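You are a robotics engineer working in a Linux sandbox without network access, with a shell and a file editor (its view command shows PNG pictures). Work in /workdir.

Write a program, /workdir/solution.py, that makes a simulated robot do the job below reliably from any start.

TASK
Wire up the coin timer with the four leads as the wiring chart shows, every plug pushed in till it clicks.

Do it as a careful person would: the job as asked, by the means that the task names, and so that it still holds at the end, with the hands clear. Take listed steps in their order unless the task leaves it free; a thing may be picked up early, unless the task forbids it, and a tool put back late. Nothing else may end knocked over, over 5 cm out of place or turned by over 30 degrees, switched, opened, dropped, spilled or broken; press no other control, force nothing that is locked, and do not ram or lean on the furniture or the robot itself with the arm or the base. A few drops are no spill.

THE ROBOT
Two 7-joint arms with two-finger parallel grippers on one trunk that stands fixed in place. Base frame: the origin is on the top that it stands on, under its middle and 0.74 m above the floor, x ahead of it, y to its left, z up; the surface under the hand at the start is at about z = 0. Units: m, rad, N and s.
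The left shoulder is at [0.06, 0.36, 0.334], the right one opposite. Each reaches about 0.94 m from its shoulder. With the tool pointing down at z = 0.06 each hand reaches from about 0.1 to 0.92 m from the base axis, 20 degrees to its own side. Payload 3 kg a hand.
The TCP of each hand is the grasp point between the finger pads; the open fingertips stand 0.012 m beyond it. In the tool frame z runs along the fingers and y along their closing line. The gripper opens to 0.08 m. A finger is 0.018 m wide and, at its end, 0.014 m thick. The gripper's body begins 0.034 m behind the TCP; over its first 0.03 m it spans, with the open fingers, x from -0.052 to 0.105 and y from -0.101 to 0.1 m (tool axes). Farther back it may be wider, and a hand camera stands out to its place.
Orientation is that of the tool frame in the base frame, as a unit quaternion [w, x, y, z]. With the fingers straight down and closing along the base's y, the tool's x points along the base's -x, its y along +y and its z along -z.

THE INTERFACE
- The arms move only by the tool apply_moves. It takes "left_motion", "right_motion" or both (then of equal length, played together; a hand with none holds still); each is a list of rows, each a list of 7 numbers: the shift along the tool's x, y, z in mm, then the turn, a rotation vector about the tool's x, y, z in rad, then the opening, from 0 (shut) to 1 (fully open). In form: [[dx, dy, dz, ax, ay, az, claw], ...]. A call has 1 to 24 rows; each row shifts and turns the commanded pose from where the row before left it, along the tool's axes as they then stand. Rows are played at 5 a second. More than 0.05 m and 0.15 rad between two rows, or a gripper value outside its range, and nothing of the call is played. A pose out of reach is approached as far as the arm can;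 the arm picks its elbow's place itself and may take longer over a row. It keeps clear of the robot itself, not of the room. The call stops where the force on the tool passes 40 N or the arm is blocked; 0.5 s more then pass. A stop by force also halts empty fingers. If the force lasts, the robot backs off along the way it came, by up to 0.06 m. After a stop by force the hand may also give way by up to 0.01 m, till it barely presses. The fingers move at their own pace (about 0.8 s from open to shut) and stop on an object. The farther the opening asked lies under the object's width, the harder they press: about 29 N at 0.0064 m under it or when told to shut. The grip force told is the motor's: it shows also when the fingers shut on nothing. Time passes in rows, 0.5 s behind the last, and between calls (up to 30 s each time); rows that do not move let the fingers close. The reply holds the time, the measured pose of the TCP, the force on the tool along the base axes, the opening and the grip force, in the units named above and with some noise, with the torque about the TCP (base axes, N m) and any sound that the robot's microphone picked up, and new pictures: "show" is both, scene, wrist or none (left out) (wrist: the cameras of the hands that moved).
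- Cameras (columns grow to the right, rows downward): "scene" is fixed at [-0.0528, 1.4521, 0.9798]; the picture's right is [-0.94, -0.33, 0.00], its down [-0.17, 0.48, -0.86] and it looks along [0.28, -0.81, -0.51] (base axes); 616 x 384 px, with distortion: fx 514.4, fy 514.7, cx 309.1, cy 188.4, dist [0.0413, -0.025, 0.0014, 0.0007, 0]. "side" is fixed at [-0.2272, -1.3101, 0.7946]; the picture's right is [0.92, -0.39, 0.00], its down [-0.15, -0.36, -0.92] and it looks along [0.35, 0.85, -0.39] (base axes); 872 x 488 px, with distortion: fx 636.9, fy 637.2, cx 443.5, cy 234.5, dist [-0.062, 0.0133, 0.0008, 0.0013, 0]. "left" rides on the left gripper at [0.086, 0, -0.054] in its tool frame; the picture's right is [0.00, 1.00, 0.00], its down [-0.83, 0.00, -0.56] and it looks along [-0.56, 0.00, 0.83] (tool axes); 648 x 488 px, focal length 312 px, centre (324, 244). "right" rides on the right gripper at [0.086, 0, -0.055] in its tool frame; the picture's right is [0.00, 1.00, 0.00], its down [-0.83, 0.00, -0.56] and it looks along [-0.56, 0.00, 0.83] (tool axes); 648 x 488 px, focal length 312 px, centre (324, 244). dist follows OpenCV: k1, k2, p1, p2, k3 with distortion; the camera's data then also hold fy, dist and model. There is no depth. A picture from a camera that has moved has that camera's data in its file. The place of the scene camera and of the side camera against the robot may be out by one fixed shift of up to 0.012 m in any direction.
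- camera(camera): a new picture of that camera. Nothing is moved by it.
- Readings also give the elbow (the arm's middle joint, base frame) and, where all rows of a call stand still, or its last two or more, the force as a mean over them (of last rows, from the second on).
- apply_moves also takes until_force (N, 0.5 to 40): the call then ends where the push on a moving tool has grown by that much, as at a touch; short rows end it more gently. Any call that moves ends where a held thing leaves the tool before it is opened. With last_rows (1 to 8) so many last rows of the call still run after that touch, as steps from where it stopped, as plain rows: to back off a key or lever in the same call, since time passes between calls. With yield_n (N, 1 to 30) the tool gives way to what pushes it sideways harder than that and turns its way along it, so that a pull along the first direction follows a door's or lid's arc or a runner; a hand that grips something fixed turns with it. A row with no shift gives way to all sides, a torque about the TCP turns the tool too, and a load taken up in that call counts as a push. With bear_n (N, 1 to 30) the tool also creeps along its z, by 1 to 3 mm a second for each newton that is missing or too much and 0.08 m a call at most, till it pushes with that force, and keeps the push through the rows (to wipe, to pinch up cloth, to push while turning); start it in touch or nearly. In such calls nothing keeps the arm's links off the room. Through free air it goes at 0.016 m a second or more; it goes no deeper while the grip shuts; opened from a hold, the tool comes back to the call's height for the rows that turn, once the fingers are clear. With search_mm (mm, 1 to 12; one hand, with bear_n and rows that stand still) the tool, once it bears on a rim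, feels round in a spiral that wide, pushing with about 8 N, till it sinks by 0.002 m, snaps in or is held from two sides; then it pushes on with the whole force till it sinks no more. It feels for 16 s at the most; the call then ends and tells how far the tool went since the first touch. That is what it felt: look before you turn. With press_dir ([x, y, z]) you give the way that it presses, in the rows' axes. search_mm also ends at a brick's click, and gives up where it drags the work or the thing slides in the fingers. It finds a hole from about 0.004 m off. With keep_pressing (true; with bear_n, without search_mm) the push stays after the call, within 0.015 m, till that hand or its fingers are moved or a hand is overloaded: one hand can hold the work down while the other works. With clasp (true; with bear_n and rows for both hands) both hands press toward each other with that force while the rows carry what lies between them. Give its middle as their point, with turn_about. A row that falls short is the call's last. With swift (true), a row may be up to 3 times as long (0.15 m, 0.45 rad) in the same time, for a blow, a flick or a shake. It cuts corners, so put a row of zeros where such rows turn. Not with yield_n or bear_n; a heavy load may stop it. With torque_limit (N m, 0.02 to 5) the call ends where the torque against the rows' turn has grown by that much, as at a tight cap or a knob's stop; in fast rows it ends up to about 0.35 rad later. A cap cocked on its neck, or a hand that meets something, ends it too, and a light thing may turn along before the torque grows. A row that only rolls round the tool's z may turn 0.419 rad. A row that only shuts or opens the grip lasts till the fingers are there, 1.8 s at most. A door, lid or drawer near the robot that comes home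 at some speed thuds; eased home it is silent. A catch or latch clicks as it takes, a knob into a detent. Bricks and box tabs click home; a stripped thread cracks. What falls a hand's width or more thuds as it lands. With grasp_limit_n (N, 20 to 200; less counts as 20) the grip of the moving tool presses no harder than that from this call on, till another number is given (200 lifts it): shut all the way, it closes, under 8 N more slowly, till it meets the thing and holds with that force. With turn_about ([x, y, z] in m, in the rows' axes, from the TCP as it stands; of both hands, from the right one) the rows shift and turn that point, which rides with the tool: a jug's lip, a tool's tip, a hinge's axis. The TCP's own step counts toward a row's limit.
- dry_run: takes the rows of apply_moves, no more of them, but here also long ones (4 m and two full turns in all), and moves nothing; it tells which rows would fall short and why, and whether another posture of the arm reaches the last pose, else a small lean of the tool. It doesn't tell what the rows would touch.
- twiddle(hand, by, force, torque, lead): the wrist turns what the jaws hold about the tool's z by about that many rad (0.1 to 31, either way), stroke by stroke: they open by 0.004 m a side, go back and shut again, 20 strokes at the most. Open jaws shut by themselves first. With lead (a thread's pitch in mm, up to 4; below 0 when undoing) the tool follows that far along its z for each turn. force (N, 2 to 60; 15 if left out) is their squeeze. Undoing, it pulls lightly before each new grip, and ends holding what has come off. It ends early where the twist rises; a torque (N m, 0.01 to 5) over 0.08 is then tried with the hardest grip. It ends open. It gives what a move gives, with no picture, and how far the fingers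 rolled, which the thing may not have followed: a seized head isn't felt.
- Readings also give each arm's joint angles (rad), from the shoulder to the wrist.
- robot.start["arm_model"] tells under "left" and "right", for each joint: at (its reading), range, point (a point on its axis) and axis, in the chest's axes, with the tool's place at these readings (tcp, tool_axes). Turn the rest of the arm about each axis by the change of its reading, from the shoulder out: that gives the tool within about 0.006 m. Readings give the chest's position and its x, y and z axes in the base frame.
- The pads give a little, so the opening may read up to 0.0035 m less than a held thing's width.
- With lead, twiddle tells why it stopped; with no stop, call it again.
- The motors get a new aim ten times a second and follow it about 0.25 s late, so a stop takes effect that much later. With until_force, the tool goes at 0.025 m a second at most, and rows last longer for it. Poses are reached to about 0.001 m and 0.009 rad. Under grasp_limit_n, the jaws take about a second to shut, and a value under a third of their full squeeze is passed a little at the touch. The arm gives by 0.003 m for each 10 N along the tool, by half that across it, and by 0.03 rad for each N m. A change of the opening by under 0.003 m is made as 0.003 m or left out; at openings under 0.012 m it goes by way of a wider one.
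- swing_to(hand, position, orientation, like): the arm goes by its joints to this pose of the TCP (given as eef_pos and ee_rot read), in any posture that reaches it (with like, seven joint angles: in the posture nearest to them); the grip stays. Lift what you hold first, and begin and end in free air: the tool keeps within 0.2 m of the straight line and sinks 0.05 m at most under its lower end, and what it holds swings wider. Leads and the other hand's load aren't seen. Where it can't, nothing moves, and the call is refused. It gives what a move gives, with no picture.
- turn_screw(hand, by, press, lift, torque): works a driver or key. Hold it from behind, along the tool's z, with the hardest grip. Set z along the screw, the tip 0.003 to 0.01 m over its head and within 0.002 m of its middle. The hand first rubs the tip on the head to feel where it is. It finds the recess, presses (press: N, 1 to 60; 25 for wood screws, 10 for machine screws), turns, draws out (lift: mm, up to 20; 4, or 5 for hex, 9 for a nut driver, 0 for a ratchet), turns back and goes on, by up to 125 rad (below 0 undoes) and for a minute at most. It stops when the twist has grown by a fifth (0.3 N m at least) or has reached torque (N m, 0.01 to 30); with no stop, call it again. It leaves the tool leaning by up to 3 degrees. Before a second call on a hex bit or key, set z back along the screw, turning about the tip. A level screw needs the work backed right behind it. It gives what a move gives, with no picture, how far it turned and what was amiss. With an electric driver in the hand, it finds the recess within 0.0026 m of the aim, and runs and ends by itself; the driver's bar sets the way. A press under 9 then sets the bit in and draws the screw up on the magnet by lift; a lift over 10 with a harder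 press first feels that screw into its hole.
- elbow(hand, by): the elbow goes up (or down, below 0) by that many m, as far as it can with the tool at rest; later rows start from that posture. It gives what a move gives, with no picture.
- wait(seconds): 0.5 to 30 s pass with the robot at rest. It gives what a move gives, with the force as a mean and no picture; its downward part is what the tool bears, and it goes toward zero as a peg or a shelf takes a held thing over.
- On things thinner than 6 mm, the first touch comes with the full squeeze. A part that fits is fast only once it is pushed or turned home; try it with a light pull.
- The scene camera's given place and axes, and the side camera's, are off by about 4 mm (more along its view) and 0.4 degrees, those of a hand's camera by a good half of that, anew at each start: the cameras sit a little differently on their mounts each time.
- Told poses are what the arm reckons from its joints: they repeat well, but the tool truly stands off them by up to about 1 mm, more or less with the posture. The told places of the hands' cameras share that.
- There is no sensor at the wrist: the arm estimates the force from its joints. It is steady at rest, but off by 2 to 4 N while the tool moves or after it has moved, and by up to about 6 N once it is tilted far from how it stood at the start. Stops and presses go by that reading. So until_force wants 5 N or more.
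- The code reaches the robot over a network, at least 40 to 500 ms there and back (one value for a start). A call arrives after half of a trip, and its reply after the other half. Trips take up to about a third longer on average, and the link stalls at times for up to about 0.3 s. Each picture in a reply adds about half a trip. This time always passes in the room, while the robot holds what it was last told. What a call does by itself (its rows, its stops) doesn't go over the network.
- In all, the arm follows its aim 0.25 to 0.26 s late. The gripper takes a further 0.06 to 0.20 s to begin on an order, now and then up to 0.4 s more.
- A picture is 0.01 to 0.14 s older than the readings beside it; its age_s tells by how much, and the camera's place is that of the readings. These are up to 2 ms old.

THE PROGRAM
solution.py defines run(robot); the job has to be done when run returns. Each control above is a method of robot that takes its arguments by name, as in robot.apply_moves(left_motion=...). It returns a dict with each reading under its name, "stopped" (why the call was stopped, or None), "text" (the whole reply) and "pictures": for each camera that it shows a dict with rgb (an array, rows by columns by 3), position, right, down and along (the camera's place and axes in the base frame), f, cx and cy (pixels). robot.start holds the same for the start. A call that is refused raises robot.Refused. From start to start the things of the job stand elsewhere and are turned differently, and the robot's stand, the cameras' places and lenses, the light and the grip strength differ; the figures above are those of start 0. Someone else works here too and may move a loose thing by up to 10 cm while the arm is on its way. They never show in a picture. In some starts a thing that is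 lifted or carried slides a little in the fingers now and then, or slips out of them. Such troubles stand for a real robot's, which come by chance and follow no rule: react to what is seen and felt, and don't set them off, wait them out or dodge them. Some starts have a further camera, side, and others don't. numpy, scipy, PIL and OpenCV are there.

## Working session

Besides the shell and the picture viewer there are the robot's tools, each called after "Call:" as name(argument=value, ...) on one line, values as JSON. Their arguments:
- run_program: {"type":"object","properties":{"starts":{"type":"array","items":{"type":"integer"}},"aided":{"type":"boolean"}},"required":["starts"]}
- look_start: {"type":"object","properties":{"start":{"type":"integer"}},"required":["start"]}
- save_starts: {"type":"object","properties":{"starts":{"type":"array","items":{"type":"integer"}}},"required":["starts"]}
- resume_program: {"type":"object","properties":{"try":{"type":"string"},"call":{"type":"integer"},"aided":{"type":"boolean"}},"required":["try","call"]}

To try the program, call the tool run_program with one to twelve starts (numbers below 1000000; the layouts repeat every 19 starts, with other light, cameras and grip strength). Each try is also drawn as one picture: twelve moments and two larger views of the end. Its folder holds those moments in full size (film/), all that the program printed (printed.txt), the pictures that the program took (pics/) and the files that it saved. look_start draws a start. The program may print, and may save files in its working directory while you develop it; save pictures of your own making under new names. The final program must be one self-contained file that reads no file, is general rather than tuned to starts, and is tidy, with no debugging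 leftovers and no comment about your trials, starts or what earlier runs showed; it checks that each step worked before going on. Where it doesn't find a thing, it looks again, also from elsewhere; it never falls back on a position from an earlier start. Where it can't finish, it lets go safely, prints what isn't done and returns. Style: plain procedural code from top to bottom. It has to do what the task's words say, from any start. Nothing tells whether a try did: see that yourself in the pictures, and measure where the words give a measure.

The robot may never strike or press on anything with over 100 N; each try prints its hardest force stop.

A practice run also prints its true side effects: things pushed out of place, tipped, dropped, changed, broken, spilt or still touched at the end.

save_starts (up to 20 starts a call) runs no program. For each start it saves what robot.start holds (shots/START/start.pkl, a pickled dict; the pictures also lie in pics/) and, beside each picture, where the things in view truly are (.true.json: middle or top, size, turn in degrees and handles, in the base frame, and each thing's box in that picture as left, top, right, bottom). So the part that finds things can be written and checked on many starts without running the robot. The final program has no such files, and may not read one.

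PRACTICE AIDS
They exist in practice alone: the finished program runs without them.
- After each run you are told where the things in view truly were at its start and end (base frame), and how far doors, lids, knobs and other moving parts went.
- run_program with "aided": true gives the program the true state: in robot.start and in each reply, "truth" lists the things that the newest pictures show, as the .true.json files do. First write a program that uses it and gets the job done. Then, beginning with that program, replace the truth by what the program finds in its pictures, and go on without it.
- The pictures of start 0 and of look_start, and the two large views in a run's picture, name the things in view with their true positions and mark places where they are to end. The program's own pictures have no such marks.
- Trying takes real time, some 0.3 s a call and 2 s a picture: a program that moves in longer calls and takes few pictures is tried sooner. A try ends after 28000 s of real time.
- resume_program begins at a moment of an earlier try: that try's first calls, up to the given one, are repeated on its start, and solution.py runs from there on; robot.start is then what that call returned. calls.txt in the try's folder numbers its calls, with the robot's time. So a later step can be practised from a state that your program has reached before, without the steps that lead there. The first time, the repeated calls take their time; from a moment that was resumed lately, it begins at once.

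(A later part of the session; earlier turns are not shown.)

```bash
cd /workdir; sed -n 420,880p dev/main.py
```

```text
    """Where the picture shows the timer's row of four ports: how well, x of the face, y of the middle."""
    step = middles[1] - middles[0]
    across, ups = np.arange(-.094, .094, step), np.arange(-.024, .0145, step)
    y, z = np.moveaxis(grid(across, ups), -1, 0)
    drawing = np.full(y.shape + (3,), (25, 70, 115), np.float32)
    for colour, ports in WIRING.items():
        for offset in (PORTS[port] for port in ports if port.startswith('timer')):
            drawing[(np.abs(y - offset) < .014) & (np.abs(z) < .013)] = 20
            drawing += 70 * port_rim(colour in FLAT, y - offset, z)[..., None]
    ys = middles[0] + across[0] + step * np.arange(len(middles) + len(across) - 1)
    found = []
    for face in faces:
        front = sample(camera, camera['rgb'].astype(np.float32), grid([face], ys, PORT_Z + ups)[0])
        match = cv2.matchTemplate(front, drawing, cv2.TM_CCOEFF_NORMED)[:, 0] * ramp(front.std(), 3, 6)
        found.append((match.max(), face, middles[match.argmax()]))
    return max(found)


def find_port(camera, place, flat):
    """A port's middle on the face near the place given, and how well it is seen."""
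    inner, outer = np.arange(-36, 37) * .00025, np.arange(-52, 53) * .00025
    front = sample(camera, camera['grey'], place + grid([0], outer, outer)[0])
    rim = port_rim(flat, *np.moveaxis(grid(inner, inner), -1, 0))
    _, quality, _, (up, across) = cv2.minMaxLoc(cv2.matchTemplate(front, rim, cv2.TM_CCOEFF_NORMED))
    return place + np.array([0, across - 16, up - 16]) * .00025, quality


def plug_outline(camera, plug):
    """A plug's body and the start of its cable, as two convex outlines in the picture."""
    body = grid(*np.outer(BODY / 2 - .0004, [-1, 1])).reshape(-1, 3)
    ring = np.array([[0, 1, 0], [0, 0, 1], [0, -1, 0], [0, 0, -1]])
    tail = np.r_[ring * .004 - X * .014, ring * .0022 - X * .036]
    axes = turned(*plug[3:])
    return [outline(camera, plug[:3] + part @ axes.T) for part in (body, tail)]


def plug_cover(camera, plug, image):
    """The image's sum within a plug's outline, and the outline's area."""
    parts = plug_outline(camera, plug)
    corners = np.concatenate(parts)[:, 0] // 16
    low = np.clip(corners.min(0) - 2, 0, np.array(image.shape[::-1]) - 1)
    patch = image[low[1]:max(corners[:, 1].max() + 3, low[1] + 1), low[0]:max(corners[:, 0].max() + 3, low[0] + 1)]
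    inside = np.zeros(patch.shape, np.uint8)
    for part in parts:
        cv2.fillConvexPoly(inside, (part - low * 16).astype(np.int32), 255, cv2.LINE_AA, 4)
    return float((patch * inside).sum()) / 255, cv2.contourArea(parts[0]) / 256 * 1.25


def plug_share(camera, plug, image):
    return np.divide(*plug_cover(camera, plug, image))


def evidence(camera, colour):
    """1 where a pixel has the lead's colour, 0 where another lead may hide it, else -1."""
    own = camera['masks'][colour]
    hidden = cv2.dilate((camera['vivid'] - own).clip(0), np.ones((3, 3)))
    return cv2.GaussianBlur(own - (1 - own) * (1 - hidden), (0, 0), .8)


def fit_plug(views, plug, free=(0, 1, 3)):
    """Shifts and turns a plug till its outline fits some (camera, evidence) best; gives it, and how well it fits."""
    areas = [plug_cover(camera, plug, image)[1] for camera, image in views]

    def fit(guess):
        return np.mean([plug_cover(camera, guess, image)[0] / area for (camera, image), area in zip(views, areas)])

    best = fit(plug)
    for size in (1, .5, .25, .12):
        changes = np.diag([.002, .002, .002, 8, 4])[list(free), :len(plug)] * size
        for _ in range(12):
            score, guess = max(((fit(plug + change), plug + change) for change in np.r_[changes, -changes]), key=lambda pair: pair[0])
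            if score <= best:
                break
            best, plug = score, guess
    return plug, best


def blot_out(camera, plug, image):
    for part in plug_outline(camera, plug):
        cv2.fillConvexPoly(image, part, -1, cv2.LINE_8, 4)
        cv2.polylines(image, [part], True, -1, 6, cv2.LINE_8, 4)


def find_plugs(s, camera, colour):
    """The plugs of a lead that lie on the bench in this picture, the clearest first."""
    image, bench = evidence(camera, colour), bench_points(s)
    seated = s.filled.intersection(WIRING[colour])
    for port in seated:
        blot_out(camera, seated_plug(s, port), image)
    plugs = []
    while len(plugs) + len(seated) < 2:
        top = sample(camera, image.clip(0), bench)
        blobs = cv2.GaussianBlur(top, (0, 0), 2.5) - 1.5 * cv2.blur(top, (31, 31))
        fits = []
        while not fits or (len(fits) < 12 and blobs.max() > .15):
            spot = bench[np.unravel_index(blobs.argmax(), blobs.shape)]
            blobs[norm(bench - spot, axis=2) < .012] = -1
            guesses = [np.append(spot, heading) for heading in range(-180, 180, 20)]
            guesses.sort(key=lambda plug: plug_share(camera, plug, image))
            fits += [fit_plug([(camera, image)], guess) for guess in guesses[-3:] + [guesses[-1] + [0, 0, 0, 180]]]
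        # A plug has little of its own colour round it.
        fits = [(plug, quality - 2 * max(0, clutter(camera, [colour], plug, .03, .03) - .3)) for plug, quality in fits]
        plug, quality = max(fits, key=lambda pair: pair[1])
        if quality < .15:
            break
        plugs.append(np.append(plug[:3], wrap(plug[3])))
        blot_out(camera, plug, image)
    return plugs


def clutter(camera, colours, spot, length, breadth):
    """The share of a patch of the bench round a spot that these leads cover."""
    patch = grid(np.arange(-length, length, .001), np.arange(-breadth, breadth, .001), [0])[:, :, 0]
    points = spot[:3] + patch @ turned(spot[3]).T
    return sum(float((sample(camera, camera['masks'][colour], points) > .4).mean()) for colour in colours)


def crossings(s, camera):
    """For each two leads (upper, lower), how clearly the one is seen to interrupt the other."""
    bench = grid(np.arange(.08, s.face - .02, .0015), s.middle + np.arange(-.36, .34, .0015), [.003])[:, :, 0]
    tops = {colour: sample(camera, mask, bench) for colour, mask in camera['masks'].items()}
    lines = [np.outer([-11, -8, 8, 11], turned(heading)[:2, 0]).round().astype(int) for heading in range(0, 180, 6)]
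    gaps = {colour: np.max([np.min([np.roll(top, shift, (0, 1)) for shift in line], 0) for line in lines], 0) - top
            for colour, top in tops.items()}
    return {(upper, lower): (tops[upper] * gaps[lower].clip(0)).sum() for upper, lower in permutations(WIRING, 2)}


# ---------------------------------------------------------------- looking the bench over

def go_to(s, pose):
    """Takes whichever hand suits to a pose in free air."""
    rise(s)
    return begin(s, [pose], [s.hand]) or begin(s, [pose])


def get_ready(s):
    """Lifts both hands, checks their cameras and parks them."""
    for s.hand in HANDS:
        place, axes = tool_pose(s)
        move(s, [(np.append(place[:2], max(place[2], .44)), axes)], OPEN)
    for s.hand in HANDS:
        checked = check_camera(s)
        if not any(swing(s, PARKED) for _ in range(3)):
            raise Stuck('an arm cannot be moved aside')
        if not checked:
            check_camera(s)


def find_rig(s):
    """Finds the timer from high up, then measures it from nearer by."""
    for x, y in ((.28, .1), (.28, -.1), (.28, .3), (.2, .1), (.36, 0), (.36, .2)):
        if not go_to(s, (np.array([x, y, .38]), tool(0, 0))):
            continue
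        quality, face, middle = find_timer(picture(s), np.arange(.28, .7, .004), np.arange(-.3, .5, .002))
        if quality < .4:
            continue
        unknown, s.face, s.middle = (s.face, s.middle), face, middle
        if go_to(s, (np.array([face - .11, middle, .21]), tool(0, 12))):
            around = np.arange(-.02, .02, .0005)
            quality, s.face, s.middle = find_timer(picture(s), face + around, middle + around)
            if quality > .55:
                return
        s.face, s.middle = unknown
    raise Stuck('the timer was not found')


def cable_points(s, camera, colour):
    """Points along a lead as a picture from above shows it. Near a port that holds it, it hangs above the bench."""
    points = bench_points(s)
    for port in s.filled.intersection(WIRING[colour]):
        near = np.abs(points[..., 1] - port_place(s, port)[1]) < .07
        points[near, 2] = (.003 + .039 * ramp(s.face - points[..., 0], .13, .045))[near]
    top = sample(camera, camera['masks'][colour], points)
    thin = (cv2.blur(top, (3, 3)) > .25) & (cv2.blur(top, (25, 25)) < .35) & (points[..., 0] < s.face - .025)
    return np.unique((points[thin] / .006).round(), axis=0) * .006


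def survey(s, turn):
    """Looks down on the bench: which ports hold their plug, and where the plug for each other port lies.

    The views are taken in turn. Each shows all the ports, with the fingers out of the way.
    """
    views = np.roll([(-.06, .03, .36), (-.06, -.07, .35), (-.06, .12, .36), (-.07, .03, .42)], -turn, 0)
    if not any(go_to(s, (view + [s.face, s.middle, 0], tool(0, -34))) for view in views):
        raise Stuck('no arm reaches over the bench')
    s.view = picture(s)
    shares = {port: plug_share(s.view, seated_plug(s, port), s.view['masks'][LEAD[port]]) for port in PORTS}
    s.filled = {port for port in PORTS if shares[port] > (.25 if port in s.home else .5)}
    s.cables, s.loose = {}, {}
    for colour, ports in WIRING.items():
        plugs, empty = find_plugs(s, s.view, colour), [port for port in ports if port not in s.filled]
        # What lies farther from the plugs than the cable reaches merely has its colour.
        ends = np.reshape(plugs + [seated_plug(s, port) for port in ports if port in s.filled], (-1, 4))
        points = cable_points(s, s.view, colour)
        s.cables[colour] = points[cdist(points[:, :2], ends[:, :2]).sum(1) < LENGTH]
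        left = Y + sum(turned(plug[3]) @ Y for plug in plugs)
        plugs.sort(key=lambda plug: -plug[:3] @ left)
        if len(plugs) == 1 and ((s.cables[colour] - plugs[0][:3]) @ left).sum() > 0:
            empty.reverse()
        s.loose.update(zip(empty, plugs))
    # The stack lists the leads from the lowest to the uppermost. It stays as it was unless a crossing tells otherwise.
    over = crossings(s, s.view)
    s.stack = max(permutations(s.stack), key=lambda stack: sum(
        over[upper, lower] + (s.stack.index(upper) > s.stack.index(lower))
        for lower, upper in combinations(stack, 2)))


# ---------------------------------------------------------------- planning
# The plugs are numbered by their ports, in the order of the chart, so that plug i ^ 1 is the mate of plug i.
# A layout tells for each plug the number of its place: i is its port and 8 + i where it lies now. Then come
# the spots on the bench, and last the same spots as the rough places where a dangling plug comes down.
# A move is (plug taken, its new place, its mate's new place). Costs are counted in moves.

def plugs_of(colour):
    return [i for i, port in enumerate(LEAD) if LEAD[port] == colour]


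def outward(i):
    """1 for the left plug of a lead, -1 for the right one."""
    return 1 - 2 * (i % 2)


def layout_now(s):
    return tuple(i + 8 * (port not in s.filled) for i, port in enumerate(LEAD))


def spots_on_bench(s):
    backs, lefts = np.moveaxis(grid(BACKS, LEFTS).reshape(-1, 2), -1, 0)
    return np.c_[s.face - backs, s.middle + lefts, np.tile([BODY[2] / 2, 0], (len(backs), 1))]


def nearness(spots, places, spread):
    return np.exp(-(cdist(spots[:, :2], places[:, :2]) / spread) ** 2)


def out_of_reach(s, hands, way, heading, lean):
    """For each spot, how doubtful (0 to 1) it is that one of these hands can take a plug there and go on along a way."""
    spots = spots_on_bench(s)
    tried = spots.reshape(len(BACKS), -1, 4)[::2, ::3].reshape(-1, 4) + [0, 0, 0, heading]
    fine = np.zeros(len(tried), bool)
    for hand in hands:
        ends = [posture for _, posture in postures(s, way[::-1], [hand])]
        if ends:
            plug, places = np.array([0, 0, 0, heading]), np.tile(tried[:, :3], (len(ends), 1))
            path = [(places + place, axes) for place, axes in way_down(plug, lean) + way_up(plug, lean)] + way
            fine |= (slack_along(s, hand, np.repeat(ends, len(tried), 0), path[::-1], .04) > .1).reshape(len(ends), -1).any(0)
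    fine &= [hand_fits(s, way_down(plug, lean)[-1:], AJAR) for plug in tried]
    weights = nearness(spots, tried, .025)
    return 1 - weights @ fine / weights.sum(1)


def easy_way(s, hand, lean):
    """The way onto a spot of the bench that this hand reaches with ease."""
    return way_onto(np.array([s.face - .1, -.08 if hand == 'left' else .12, BODY[2] / 2, 0]), lean)


def within_reach(s, plug):
    """Whether a hand can take a plug, turned as it is, and bring it nearer."""
    grips = [(gripped(plug, skew), lean, hand) for skew, lean, hand in product(skews_for(plug)[[0, 3]], LEANS[:2], HANDS)]
    return any(postures(s, way_down(held, lean) + way_up(held, lean) + easy_way(s, hand, lean), [hand]) for held, lean, hand in grips)


def size_up_reach(s):
    """Finds where each hand can take a plug, and from where a plug can go on to each port.

    A round plug may go in rolled about its axis, which brings a far port within reach.
    """
    s.hand_doubts = np.array([out_of_reach(s, [hand], easy_way(s, hand, 10), 0, 10) for hand in HANDS])
    s.goals, s.port_doubts = {}, []
    for i, port in enumerate(LEAD):
        near = nearness(spots_on_bench(s), seated_plug(s, port)[None], .12)[:, 0]
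        for roll in [0] if LEAD[port] in FLAT else [0, 20, 30]:
            goal = s.goals[port] = np.append(seated_plug(s, port), [0, roll])
            doubts = out_of_reach(s, HANDS, way_in(goal) + [holding(goal)], 20 * outward(i), LEAN)
            if np.average(doubts, weights=near) < .6:
                break
        s.port_doubts.append(doubts)


def prepare_plan(s):
    """Lists the places, and what it costs to have a plug or a pair of plugs at each with no other lead about."""
    seats, spots = [seated_plug(s, port) for port in LEAD], spots_on_bench(s)
    # A plug that is not seen is taken to lie beside its mate.
    lying = [s.loose.get(port, s.loose.get(MATE[port], seats[i ^ 1] - [.1, 0, 0, 0]) + [0, .12 * outward(i), 0, 0])
             for i, port in enumerate(LEAD)]
    s.places = np.vstack([seats, lying, spots, spots])
    s.spots, s.rough = 16 + np.arange(len(spots)), np.arange(len(s.places)) >= 16 + len(spots)
    s.foreseen = {}
    nearest = cdist(s.places[:, :2], spots[:, :2]).argmin(1)
    s.taking, s.going_on = 5 * s.hand_doubts[:, nearest], 1 + 4 * np.array(s.port_doubts)[:, nearest]
    # No plug is put near the left border of a hand's reach, beyond which it might be lost.
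    beyond = cdist(s.places[16:, :2] + [0, .0375], spots[:, :2]).argmin(1)
    s.taking[:, 16:] = np.maximum(s.taking[:, 16:], 5 * s.hand_doubts[:, beyond])
    s.taking[:, :8], s.going_on[:, :8], s.gripping = 0, 0, np.zeros(len(s.places))
    for i, port in enumerate(LEAD):
        s.gripping[8 + i] = 1.5 * s.setbacks[port] + 3 * (port in s.on_edge) if port in s.loose else 50
        fits = [hand_fits(s, way_down(gripped(lying[i], skew))[-1:], opening_for(skew)) for skew in skews_for(lying[i])]
        s.going_on[i, 8 + i] += s.unfit[port] + 6 * (port in s.on_edge) + (0 if fits[0] else .5 if any(fits) else 6)
        doubtful = port in s.loose and s.taking[:, 8 + i].min() > .5
        s.gripping[8 + i] += 6 * (not any(fits) or (doubtful and not within_reach(s, lying[i])))
    # The strain on a lead, for each place of its left plug (rows) and of its right plug (columns).
    gaps = cdist(s.places[:, :2], s.places[:, :2])
    s.strain = 2 * (gaps - .15).clip(0) + 400 * (gaps - .22).clip(0) ** 2
    s.strain += 8 * ramp(s.places[:, 1, None] - s.places[:, 1], .075, 0)
    # Where the mate comes down if a left or a right plug is lifted to a spot, with a narrow and with a wide bow.
    backs = np.minimum(spots[:, 0] - .025, s.face - .125)
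    aims = [[np.c_[backs, spots[:, 1] - side * gap] for gap in (.1125, .15)] for side in (1, -1)]
    misses = np.array([[cdist(aim, spots[:, :2]) for aim in pair] for pair in aims])
    s.landings = 16 + len(spots) + misses.argmin(3)
    # For each plug, kind of move and spot, the cost of putting the plug there. What was done before is not soon done again.
    s.putting = np.ones((8, 3, 1)) + 2 * np.abs(s.face - spots[:, 0] - .09)
    s.putting[:, 1:] += .4 + 50 * np.tile(misses.min(3) > .005, (4, 1, 1))
    s.putting[:, 0] += 3 * nearness(s.places[8:16], spots, .025) * (np.abs(s.places[8:16, 3:]) < 30)
    for i, spot in s.done:
        s.putting[i] += nearness(spots, spot[None], .025)[:, 0]


def sprung(i, plug, mate):
    """The heading that the springy cable gives plug i, lying so far from its mate."""
    side, gap = outward(i), plug[:2] - mate[:2]
    least = np.degrees(np.arctan2(-gap[0], side * gap[1])) + min(550 * (norm(gap) - .2), 60)
    return side * max(side * plug[3], least) if norm(gap) > .17 else plug[3]


def bow(ends):
    """Points along the cable between two plugs, as seen from above."""
    part = np.linspace(0, 1, 48)[:, None]
    chord = ends[0, :2] + (ends[1, :2] - ends[0, :2]) * part ** 2 * (3 - 2 * part)
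    first, last = np.c_[np.cos(np.radians(ends[:, 3])), np.sin(np.radians(ends[:, 3]))]
    bows = chord - np.linspace(0, 1, 26)[:, None, None] * part * (1 - part) * (first * (1 - part) + last * part)
    return bows[np.abs(norm(np.diff(bows, axis=1), axis=2).sum(1) - LENGTH + .25 * ends[:, 2].sum()).argmin()]


def foresee(s, layout, colour):
    """A lead in a layout: its points, how much (0 to 1) it hinders the fingers at each place, and whether it is wired."""
    left, right = plugs_of(colour)
    pair = layout[left], layout[right]
    if (colour, pair) not in s.foreseen:
        ends, as_seen = s.places[list(pair)], pair == layout_now(s)[left:right + 1]
        for end in (0, 1):
            if pair[end] >= 8 and not as_seen:
                ends[end, 3] = sprung(end, ends[end], ends[1 - end])
        points = np.r_[ends[:, :2], s.cables[colour][:, :2] if as_seen else bow(ends)]
        seated = np.array(pair) < 8
        flat = (cdist(points, ends[seated, :2]) > .1).all(1) & (np.arange(len(points)) > 1)
        dx, dy = (points[:, axis] - s.places[:, axis, None] for axis in (0, 1))
        cos, sin = (turn(np.radians(s.places[:, 3:])) for turn in (np.cos, np.sin))
        ahead, aside = dx * cos + dy * sin, dy * cos - dx * sin
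        clear = np.hypot(np.maximum(np.abs(ahead + .006) - .018, 0), aside) - np.r_[.03 + .01 * seated, np.full(len(points) - 2, .013)]
        near = ramp(clear, .015 + .015 * s.rough[:, None], -.002)
        # A cable that lies flat is only a small nuisance, unless it is laid over a plug.
        laid_over = 8 if as_seen else 16
        near[laid_over:, flat] *= .35
        hinders = near.max(1) * (1 - .15 * s.rough)
        hinders[:8] = 0
        s.foreseen[colour, pair] = SimpleNamespace(points=points, hinders=hinders, wired=seated.all())
    return s.foreseen[colour, pair]


def weighed_down(s, layout, stack, colour):
    """What it costs to draw a lead out from under the others: more if they are loose themselves."""
    lead, uppers = foresee(s, layout, colour), (foresee(s, layout, upper) for upper in stack[stack.index(colour) + 1:])
    return sum(.5 if upper.wired else 2.5 for upper in uppers if cdist(upper.points, lead.points).min() < .009)


def hindrance(s, layout, colour):
    """For each place, the cost of taking a plug there from between the other leads, and that of counting on it."""
    hinders = np.max([foresee(s, layout, other).hinders for other in WIRING if other != colour], 0)
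    return s.gripping + 6 * ramp(hinders, .75, 1), 3 * hinders ** 2


def moves_of(s, layout, stack, colour):
    """The moves that take a lead's plugs to spots, and their costs.

    For each plug there are three kinds: a step with the mate left lying, and a lift into a narrow or a wide bow.
    """
    (grips, risks), weight = hindrance(s, layout, colour), weighed_down(s, layout, stack, colour)
    moves, costs = [], []
    for i in plugs_of(colour):
        here, mate = layout[i], layout[i ^ 1]
        take = .3 * s.moved[colour] + grips[here] + s.putting[i] + risks[s.spots] / 2
        take += (s.taking[:, here, None] + s.taking[:, s.spots]).min(0)
        take[0] += (s.strain.T if i % 2 else s.strain)[s.spots, mate] + 5 * (weight > 0) + 50 * (here < 8)
        take[1:] += risks[s.landings[i % 2]] / 2 + weight + 3 * (here < 8) + 50 * (mate < 8)
        mates = np.vstack([np.full(len(s.spots), mate), s.landings[i % 2]])
        moves.append(np.stack(np.broadcast_arrays(i, s.spots, mates), -1))
        costs.append(take)
    return np.reshape(moves, (-1, 3)), np.ravel(costs)


def wiring_costs(s, layout, colour, lefts, rights):
    """What it costs to plug in a lead from these places of its plugs: with the left one first, and with the right one.

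    The plug that may give trouble had better go first, while the lead can still be laid anew.
    """
    (left, right), (grips, risks) = plugs_of(colour), hindrance(s, layout, colour)
    both = grips[lefts] + s.going_on[left, lefts] + grips[rights] + s.going_on[right, rights]
    return both + np.array([s.strain[left, rights] + risks[rights] + 50 * (lefts < 8),
                            s.strain[lefts, right] + risks[lefts] + 50 * (rights < 8)])


def lead_outlook(s, layout, stack, colour):
    """What it would cost to wire a lead next, and the first move of that."""
    (left, right), (grips, risks) = plugs_of(colour), hindrance(s, layout, colour)
    moves, costs = moves_of(s, layout, stack, colour)
    lefts, rights = np.where(moves[:, 0] == left, moves[:, 1:].T, moves[:, :0:-1].T)
    wiring = wiring_costs(s, layout, colour, lefts, rights).min(0)
    # The first move may also serve to bring the lead within reach for a lift.
    lifts = s.putting[left:right + 1] + (wiring + (risks[lefts] + risks[rights]) / 2).reshape(2, 3, -1)
    lifts = (s.taking[:, None, None, s.spots] + lifts)[:, :, 1:].min((2, 3))
    again = [(grips + (s.taking + lifts[:, end, None]).min(0))[places] for end, places in enumerate((lefts, rights))]
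    costs += np.minimum(wiring, np.min(again, 0) + .3 * (s.moved[colour] + 1) + 5 * (np.minimum(lefts, rights) < 8))
    at_once = wiring_costs(s, layout, colour, layout[left], layout[right])
    if weighed_down(s, layout, stack, colour):
        at_once += 20 * max(norm(s.places[layout[i], :2] - s.places[i, :2]) for i in (left, right))
    # A plug that came down by itself goes first, since it may lie on its edge.
    at_once += [.2 * (list(LEAD)[i ^ 1] in s.landed) for i in (left, right)]
    first = left + int(at_once.argmin())
    return min((at_once.min(), (first, first, layout[first ^ 1])), (costs.min(), tuple(moves[costs.argmin()])))


def after_move(layout, stack, move):
    """The layout and the stack after a move, which leaves its lead on top."""
    after, colour = list(layout), list(LEAD.values())[move[0]]
    after[move[0]], after[move[0] ^ 1] = move[1:]
    return tuple(after), tuple(sorted(stack, key=lambda other: other == colour))


def outlook(s, layout, stack):
    """What it would cost to wire all leads in the best order, and the first move of that."""
    seated = {colour: sum(layout[i] < 8 for i in plugs_of(colour)) for colour in WIRING}
    key = layout, tuple(colour if seated[colour] < 2 else None for colour in stack)
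    if key not in s.foreseen:
        options = []
        for colour in (colour for colour in WIRING if seated[colour] < 2):
            (left, right), (cost, move) = plugs_of(colour), lead_outlook(s, layout, stack, colour)
            cost += 1.5 * (seated[colour] == 0 and 1 in seated.values())
            # A rolled hand hangs low before the next port to the right, which had better be empty.
            cost += sum(s.goals[port][5] / 6 for port in WIRING[colour] for i, other in enumerate(LEAD)
                        if layout[i] < 8 and 0 < PORTS[port] - PORTS[other] < .13)
            options.append((cost + outlook(s, *after_move(layout, stack, (left, left, right)))[0], move))
        s.foreseen[key] = min(options, default=(0, None))
    return s.foreseen[key]


def plan(s):
    """The best next move: the first for the lead whose turn it is, unless it pays to make room before."""
    layout = layout_now(s)
    s.foreseen = {}
    best = outlook(s, layout, s.stack)
    for colour in WIRING:
        moves, costs = moves_of(s, layout, s.stack, colour)
        # The cheapest move of each kind to each patch of the bench is tried.
        patches = np.c_[moves[:, 0], s.rough[moves[:, 2]], s.places[moves[:, 1], :2] // [.075, .05]]
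        order = np.argsort(costs)[:(costs < 4).sum()]
        for k in order[np.unique(patches[order], axis=0, return_index=True)[1]]:
            best = min(best, (costs[k] + .8 + outlook(s, *after_move(layout, s.stack, moves[k]))[0], tuple(moves[k])))
    return best


# ---------------------------------------------------------------- handling a plug
```

```bash
cd /workdir; sed -n 880,1338p dev/main.py
```

```text
# ---------------------------------------------------------------- handling a plug

def plugs_besides(s, port):
    """Every plug on the bench or in a port but the one for this port."""
    return [s.loose.get(other, seated_plug(s, other)) for other in (s.filled | s.loose.keys()) - {port}]


def holding(plug, offset=(0, 0, 0), lean=LEAN):
    """The tool's pose that holds a plug, shifted in the plug's axes."""
    hold = HOLD * [lean / LEAN, 1, 1] - Z * .0025 * (1 - lean / LEAN)
    return plug[:3] + turned(*plug[3:]) @ (hold + offset), turned(*plug[3:]) @ tool(0, lean)


def gripped(plug, skew, aside=0):
    """A plug as it lies once the closing fingers have turned it and pushed it aside. The turn squeezes it forward."""
    shift = turned(plug[3] + skew) @ [.008 + .00018 * abs(skew), aside, 0] - turned(plug[3]) @ X * .008
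    return np.r_[plug[:3] + shift, plug[3] + skew, plug[4:]]


def opening_for(skew):
    return AJAR + .0003 * abs(skew)


def way_down(plug, lean=LEAN):
    """From a look at a plug from above, by way of a close look, to the grip on it."""
    top = holding(plug, (-.015, 0, .144))[0], holding(plug, lean=lean * 2 / 3)[1]
    return [top] + [holding(plug, offset, lean) for offset in ((-.022, 0, .05), (-.008, 0, .02), (0, 0, 0))]


def way_up(plug, lean=LEAN):
    return [holding(plug, offset, lean) for offset in ((-.006, 0, .02), (-.008, 0, CARRY_Z - .016))]


def way_in(goal):
    """To just before a port and a little under it, where the port shows above the held plug."""
    return [holding(goal, (-.04, 0, CARRY_Z - .05)), holding(goal, (-.035, 0, 0)), holding(goal, (-.028, 0, -.014))]


def way_onto(spot, lean=LEAN):
    return [holding(spot, (0, 0, height), lean) for height in (CARRY_Z - .016, .02, SHALLOW)]


def way_aloft(s, plug, over, landing, spot, lean):
    """Up till a lead dangles, across to above a landing place, and down so that its mate lies there and its cable in a bow."""
    x, y = landing[0] + .022, landing[1] + .02 * np.sign(landing[1] - spot[1])
    ahead = min(x + .06, s.face - .02)
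    stations = [(plug[0] - .01, plug[1], .27), (min(over[0], s.face - .03), over[1], LIFT_Z), (ahead, y, LIFT_Z), (ahead, y, .4),
                (x, y, .36), (x - .05, (y + spot[1]) / 2, .25), (spot[0] - .03, spot[1], .13)]
    return [(np.array(station), tool(0, lean)) for station in stations]


def measure(s, port, skew, lean):
    """Measures a plug from above and from close by. Gives the first picture, the plug and its pitch; or None."""
    colour, plug, above = LEAD[port], s.loose[port], picture(s)
    view = above, evidence(above, colour)
    seen, quality = fit_plug([view], plug)
    if quality < .4 or norm(seen[:2] - plug[:2]) > .015 or abs(wrap(seen[3] - plug[3])) > 20:
        return None
    if not move(s, way_down(gripped(seen, skew), lean)[1:2], opening_for(skew), .03, until_force=12):
        return None
    close = picture(s)
    image = evidence(close, colour)
    plug, _ = fit_plug([view, (close, image)], np.append(seen, 0), free=range(4))
    # A plug shows little more than its rear if its stiff cable holds that up.
    if plug_share(close, plug, image) < .55:
        dipped, _ = fit_plug([view, (close, image)], np.append(seen + [0, 0, .003, 0], -16), free=range(5))
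        plug = dipped if -25 < dipped[4] < -3 else plug
    return (above, plug[:4], plug[4]) if plug_share(close, plug, image) > .45 else None


def pick_up(s, port, skew, lean, shallow):
    """From above a plug, measures it and grips it; gives how it then lies, or None.

    A shallow grip keeps the fingertips above cables that lie beside the plug.
    """
    measured, rest, s.lean = measure(s, port, skew, lean), WIRING.keys() - {LEAD[port]}, lean
    if measured is None:
        return None
    above, plug, dip = measured
    if hidden_share(above, rest, plug) > .03 + .05 * s.setbacks[port]:
        return None
    s.lifted = SHALLOW * (shallow or clutter(above, rest, plug - np.append(turned(plug[3]) @ X * .01, 0), .014, .032) > .01)
    plug[2] = max(BODY[2] / 2, plug[2] - .001) + s.lifted
    cables = [cable_points(s, above, other) for other in rest]
    for leeway, pitch, skew in product((0, .006), sorted({dip, 0}), sorted(skews_for(plug), key=lambda other: abs(other - skew))):
        held, opening = free_grip(s, port, np.append(plug, pitch), skew, lean, cables, leeway), opening_for(skew)
        if held is not None:
            break
    else:
        return None
    move(s, way_down(held, lean)[1:], opening, .008, until_force=8)
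    if norm(tool_pose(s)[0] - holding(held, lean=lean)[0]) > (.0065 if shallow else .004):
        return None
    grip(s, SHUT)
    if not .011 < width(s) < BODY[1]:
        grip(s, opening)
        return None
    return held[:4]


def hidden_share(camera, colours, plug):
    """How much of a plug's top these leads lie across."""
    top = plug[:3] + grid(np.arange(-.012, .012, .001), np.arange(-.005, .0051, .001), [BODY[2] / 2])[:, :, 0] @ turned(plug[3]).T
    return sum((sample(camera, camera['masks'][colour], top) > .4).mean() for colour in colours)


def hangs_between(cables, plug, opening):
    """Whether one of these cables hangs where the fingers would close on it together with a plug."""
    points = np.concatenate(cables)
    ahead, aside, _ = ((points[points[:, 2] > .01] - plug[:3]) @ turned(plug[3])).T
    return ((np.abs(ahead + .006) < .022) & (np.abs(aside) < opening / 2 + .002)).sum() > 3


def free_grip(s, port, plug, skew, lean, cables, leeway=0):
    """The plug as gripped by a hand that keeps off the other leads, a little to one side if need be; or None."""
    opening = opening_for(skew)
    for aside in (0, .0035, -.0035):
        held = gripped(plug, skew, aside)
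        fits = hand_fits(s, way_down(held, lean)[1:], opening - leeway, plugs_besides(s, port), .002 - leeway / 3)
        if fits and not hangs_between(cables, held, opening - .005):
            return held
    return None


def in_hand(s, camera, port):
    """How far the held plug's middle stands above its proper place, and its pitch (rad); None if not held well.

    Seen from behind, a plug that points up shows its top. One that points down has its rear raised and shows its underside.
    """
    heights = np.arange(-.02, .02, .0002)
    axes, mask = turned(*s.goals[port][3:]), camera['masks'][LEAD[port]]
    rear = tool_pose(s)[0] - axes @ (HOLD + X * BODY[0] / 2)
    strips = [sample(camera, mask, rear + grid([0], side * np.linspace(.003, .0055, 6), heights)[0] @ axes.T) for side in (1, -1)]
    run = np.cumsum(2 * np.mean(strips, 1).min(0) - 1)
    bottom, top = heights[run[:100].argmin()], heights[100 + run[100:].argmax()]
    raised, tall = bottom + .0071, top - bottom
    down = ramp(raised + s.lifted, .0015, .003)
    underside = down * max(0, tall - .0134)
    pitch = 60 * (1 - down) * max(0, tall - .0158) - 50 * max(0, raised + s.lifted - .0006) - 38 * underside
    if width(s) < .011 or tall < .011 or not -.38 < pitch < .25 or abs(raised + s.lifted) > .007:
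        return None
    return raised + underside + .014 * pitch, pitch


def set_down(s, way):
    """Carries the held plug along a way that ends on the bench; tells whether it got there."""
    if move(s, way[:-1], SHUT, .02, until_force=12):
        move(s, way[-1:], SHUT, .008, until_force=7)
    return norm(tool_pose(s)[0] - way[-1][0]) < .01


def free_spots(s, port, near):
    """Spots on the bench where a plug may be laid, the handiest and nearest first."""
    i, layout = list(LEAD).index(port), layout_now(s)
    costs = (s.strain.T if i % 2 else s.strain)[s.spots, layout[i ^ 1]] + s.going_on[i, s.spots] + s.putting[i, 0]
    costs += sum(hindrance(s, layout, LEAD[port]))[s.spots] + 10 * norm(s.places[s.spots, :2] - near[:2], axis=1)
    return s.places[s.spots[np.argsort(costs)[:90:3]]]


def lay_down(s, port):
    """Lays the held plug on a free spot of the bench, and lets go."""
    tries = 0
    for spot in free_spots(s, port, tool_pose(s)[0]):
        place, axes = tool_pose(s)
        clear = np.array([min(place[0], s.face - .06), place[1], place[2]])
        way = [(clear, axes), (np.append(clear[:2], CARRY_Z), axes)] + way_onto(spot, s.lean)
        if width(s) < .003 or tries > 2:
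            break
        if hand_fits(s, way, AJAR, plugs_besides(s, port)) and can_follow(s, way):
            if set_down(s, way):
                break
            tries += 1
    grip(s, AJAR)


def ease_off(s):
    """Takes back what is left of a push."""
    for _ in range(4):
        force = np.array(s.now[s.hand + '_force'])
        if norm(force) > 8:
            play(s, [[*(tool_pose(s)[1].T @ force * .2), 0, 0, 0, SHUT], [0] * 7])


def push(s, aim, home):
    """Pushes the held plug's tip into its port, then brings the pads in line and pushes on till it clicks."""
    place, axes = aim
    press = dict(bear_n=27, press_dir=(axes.T @ X).tolist())
    s.clicked = False
    if not move(s, [(place - X * .005, axes)], SHUT, .002, until_force=8):
        play(s, [[0] * 7] * 5, search_mm=4, **press)
    for wiggle in np.array([0 * Z, -Z, Z, Y, -Y]) * .002:
        off = home[0] + wiggle - tool_pose(s)[0]
        if s.clicked or width(s) < .011 or not -.006 < off[0] < .009 or norm(off[1:]) > .01:
            break
        play(s, [[*(axes.T @ (off * [0, 250, 250])), 0, 0, 0, SHUT]] * 4 + [[0] * 7] * 4, **press)
    ease_off(s)
    return s.clicked


def seating(goal, height, rise):
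    """The tool's pose that holds a plug in its port, lower by a height and pitched up by an angle (rad)."""
    place, axes = holding(np.array([0, 0, -height, 0, np.degrees(rise)]))
    return goal[:3] + turned(*goal[3:]) @ place, turned(*goal[3:]) @ axes


def plug_in(s, port):
    """Aims the held plug at its port by sight and pushes it in, twice if need be."""
    colour, goal = LEAD[port], s.goals[port].copy()
    for _ in range(2):
        if not move(s, way_in(goal)[1:], SHUT, .008, until_force=14):
            return False
        camera = picture(s, 4)
        held = in_hand(s, camera, port)
        if held is None:
            return False
        middle, quality = find_port(camera, port_place(s, port), colour in FLAT)
        if quality > .3:
            goal[1:3] = middle[1:]
        # A plug that points down is levelled, as far as there is room to lean the hand.
        (raised, pitch), tip = held, .012 if colour in FLAT else .009
        for rise in np.array([1, .5, 0]) * np.clip(-pitch - .04, 0, .22):
            aim, home = (seating(goal, raised + lever * (pitch + rise), rise) for lever in (.024, -.006))
            way = [(aim[0] - X * (tip + gap), aim[1]) for gap in (.009, .005)]
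            if not rise or (hand_fits(s, way + [home], BODY[1] - .004, plugs_besides(s, port)) and can_follow(s, way + [home])):
                break
        move(s, way, SHUT, .008, until_force=14)
        if push(s, aim, home):
            return True
        place, axes = tool_pose(s)
        move(s, [(place - X * .02, axes)], SHUT, .006)
    return False


def skews_for(plug):
    """Angles at which the hand may come down on a plug, straight first, then turned toward the rig."""
    return np.array([0, 12, -12, 24, -24]) * (-1 if plug[3] > 0 else 1)


def grips_for(s, port, leans):
    """The ways (skew, lean, plug as gripped) in which the hand has room to come down on a plug, the plainest first.

    Once a plug has given trouble, they are taken at random.
    """
    plug, cables = s.loose[port], [s.cables[colour] for colour in WIRING if colour != LEAD[port]]
    grips = [(skew, lean, free_grip(s, port, plug, skew, lean, cables)) for skew, lean in product(skews_for(plug), leans)]
    if s.setbacks[port] > 1:
        s.dice.shuffle(grips)
    return [way for way in grips if way[2] is not None]


def connect(s, port):
    """Takes a plug from the bench to its port, and tells whether it clicked. Gives None if no hand can do that."""
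    goal, others = s.goals[port], plugs_besides(s, port)
    for skew, _, held in grips_for(s, port, [LEAN]):
        way = way_up(held) + way_in(goal)
        if s.misses < 4 and hand_fits(s, way, BODY[1] - .004, others) and begin(s, way_down(held) + way + [holding(goal)]):
            break
    else:
        return None
    plug = pick_up(s, port, skew, LEAN, False)
    if plug is None:
        return False
    if LEAD[port] in FLAT and width(s) < BODY[2]:
        s.on_edge.add(port)
        grip(s, AJAR)
    elif move(s, way_up(plug) + way_in(goal)[:1], SHUT, .02, until_force=14) and plug_in(s, port):
        s.home.add(port)
        grip(s, AJAR)
    else:
        lay_down(s, port)
    return port in s.home


def shift(s, port, spot, landing):
    """Takes a plug to a spot on the bench; with a landing place, it lifts the whole lead and lays the mate there.

    Gives None if no hand can do that.
    """
    plug, others = s.loose[port], plugs_besides(s, port)
    overs = [plug]
    if landing is not None:
        # The hand rises to above the mate if it can. But a lead that lies under another would wind round it so.
        free = not weighed_down(s, layout_now(s), s.stack, LEAD[port])
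        overs = [*np.linspace(s.loose.get(MATE[port], plug), plug, 3)[:2 * free]]
        overs += [plug[:3] + Y * np.clip(landing[1] - plug[1], -most, most) for most in (0, .05, .1, .15)]
    for (skew, lean, held), over in product(grips_for(s, port, LEANS)[:4], overs):
        onto = way_onto(spot, lean)
        aloft = [] if landing is None else way_aloft(s, plug, over, landing, spot, lean)
        way = way_up(held, lean) + aloft + onto + way_off(*onto[-1])
        if s.misses < 4 and hand_fits(s, way, AJAR - .007, others) and begin(s, way_down(held, lean) + way):
            break
    else:
        return None
    plug = pick_up(s, port, skew, lean, True)
    if plug is None:
        return False
    lifted = move(s, way_up(plug, lean) + aloft[:3], SHUT, .02, until_force=12)
    if lifted and (not aloft or move(s, aloft[3:], SHUT, .012)) and set_down(s, onto):
        grip(s, AJAR)
    else:
        lay_down(s, port)
    return True


def tug(s, port):
    """Draws a plug by its cable to a free spot, from where the fingers cannot take it. Gives None if no hand can do that."""
    plug, others, s.misses = s.loose[port], plugs_besides(s, port), 0
    cables = [s.cables[colour] for colour in WIRING if colour != LEAD[port]]
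    grips = [(back, lean, plug - np.append(turned(plug[3]) @ X * back, -skew))
             for skew, back, lean in product(skews_for(plug), (.026, .034, .042), LEANS[:2])]
    grips = [(back, lean, tail) for back, lean, tail in grips
             if hand_fits(s, way_down(tail, lean), NARROW, others) and not hangs_between(cables, tail, NARROW)]
    for spot, (back, lean, tail) in product(free_spots(s, port, plug)[:3], grips[:4]):
        down, way = way_down(tail, lean), way_up(tail, lean)[:1] + way_onto(spot - [back, 0, 0, 0], lean)[1:]
        if s.misses < 4 and hand_fits(s, way, NARROW, others) and begin(s, down + way + way_off(*way[-1])):
            break
    else:
        return None
    if not move(s, down[1:2], NARROW, .03, until_force=12) or not move(s, down[2:], NARROW, .008, until_force=8):
        return False
    grip(s, SHUT)
    drawn = width(s) > .001 and set_down(s, way)
    grip(s, NARROW)
    return drawn


def grip_seated(s, port, way):
    """Grips a plug that sits in its port, with a hand that can go on along a way."""
    down, s.lean = way_down(s.goals[port]), LEAN
    rise(s)
    if not begin(s, down + way) or not move(s, down[1:], AJAR, .012, until_force=8):
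        return False
    grip(s, SHUT)
    return True


def pull_out(s, port):
    """Takes a plug from its port back to the bench."""
    out = [holding(s.goals[port], (-.035, 0, 0))]
    if not grip_seated(s, port, out):
        return None
    move(s, out, SHUT, .004)
    s.home.discard(port)
    lay_down(s, port)
    return True


def get_at(s, port):
    """Frees a plug that the fingers cannot take: by a tug or, failing that, by unplugging a lead that hangs over it."""
    plug = s.loose[port]
    over = [other for other in s.filled - {MATE[port]} if (norm(s.cables[LEAD[other]][:, :2] - plug[:2], axis=1) < .035).any()]
    freed = None if over and s.setbacks[port] > 5 else tug(s, port)
    if freed is None and over and s.setbacks[port] > 2:
        return pull_out(s, min(over, key=lambda other: norm(port_place(s, other) - plug[:3])))
    return freed


def press_home(s, port):
    """Presses a plug home once more, since a tug on its lead may have drawn it out a little without a sound."""
    if grip_seated(s, port, []):
        if width(s) > .011:
            play(s, [[0] * 7] * 5, bear_n=20, press_dir=(tool_pose(s)[1].T @ X).tolist())
            ease_off(s)
        else:
            s.home.discard(port)
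        grip(s, AJAR)


def make_move(s, i, place, mate):
    """Tells whether a move was made, or gives None if no hand can make it."""
    port, spot, s.misses = list(LEAD)[i], s.places[place].copy(), 0
    if port in s.filled:
        return pull_out(s, port)
    if place == i:
        return connect(s, port)
    spot[3] = outward(i) * np.clip(outward(i) * sprung(i, spot, s.places[mate]), 0, 25)
    return shift(s, port, spot, s.places[mate] if s.rough[mate] else None)


def next_step(s):
    """Makes the best move that the arms can follow. Tells whether anything could be tried."""
    prepare_plan(s)
    if any(pull_out(s, port) for port in s.filled - s.home):
        return True
    tried = set()
    for _ in range(16):
        _, (i, place, mate) = plan(s)
        port = list(LEAD)[i]
        if port not in s.loose and port not in s.filled:
            break
        if port in s.loose.keys() - tried and (s.setbacks[port] > s.dice.uniform(1, 6) or not grips_for(s, port, LEANS)):
            tried.add(port)
            freed = get_at(s, port)
            s.setbacks[port] = s.setbacks[port] / 2 if freed else s.setbacks[port] + 1
            if freed is not None:
                return True
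        done = make_move(s, i, place, mate)
        if done:
            s.stack = after_move(layout_now(s), s.stack, (i, place, mate))[1]
            s.setbacks = {other: count / 2 for other, count in s.setbacks.items()}
            s.setbacks[port] = s.unfit[port] = 0
            if place != i and port not in s.filled:
                s.moved[LEAD[port]] += 1
                s.done.append((i, s.places[place]))
            s.landed.discard(port)
            if s.rough[mate]:
                s.setbacks[MATE[port]] = s.unfit[MATE[port]] = 0
                s.landed.add(MATE[port])
                s.on_edge -= {port, MATE[port]}
        if done is not None:
            s.setbacks[port] += not done
            return True
        # What no hand can do is made dearer, and the next best move is sought.
        if place == i:
            s.unfit[port] += 3
            s.going_on[i, 8 + i] += 3
        else:
            kinds = slice(1, 3) if s.rough[mate] else slice(0, 1)
            s.putting[i, kinds] += 1 + 5 * nearness(s.places[s.spots], s.places[[place]], .035)[:, 0]
    return False


def wire_up(s):
    idle, pressed = 0, False
    for _ in range(MOST_STEPS):
        survey(s, idle)
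        # A plug that has clicked counts as out only if a look from elsewhere misses it too.
        if s.home - s.filled:
            survey(s, idle + 1)
            s.home &= s.filled
        if len(s.home) < len(PORTS):
            idle, pressed = 0 if next_step(s) else idle + 1, False
        elif pressed:
            return
        else:
            for port in PORTS:
                press_home(s, port)
            pressed = True
        if idle > 8:
            raise Stuck('no plug is found that a hand can take')
    raise Stuck('too many setbacks')


def run(robot):
    # Till the rig is found, it is taken to stand close by, so that the hands keep high.
    s = SimpleNamespace(robot=robot, now=robot.start, hand='left', face=.3, middle=.1, dice=np.random.default_rng(0),
                        camera_shift={hand: np.zeros(3) for hand in HANDS}, grey={hand: np.ones(3) for hand in HANDS},
                        clicked=False, misses=0, done=[], lifted=0, lean=LEAN, stack=tuple(WIRING), home=set(), landed=set(), on_edge=set(),
                        setbacks=dict.fromkeys(PORTS, 0), unfit=dict.fromkeys(PORTS, 0), moved=dict.fromkeys(WIRING, 0))
    try:
        get_ready(s)
        find_rig(s)
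        size_up_reach(s)
        wire_up(s)
        print('All four leads are plugged in.')
    except (Stuck, robot.Refused) as reason:
        grip(s, AJAR)
        rise(s)
        print(f'Stopped: {reason}. Not plugged in: {", ".join(sorted(set(PORTS) - s.home))}.')
```

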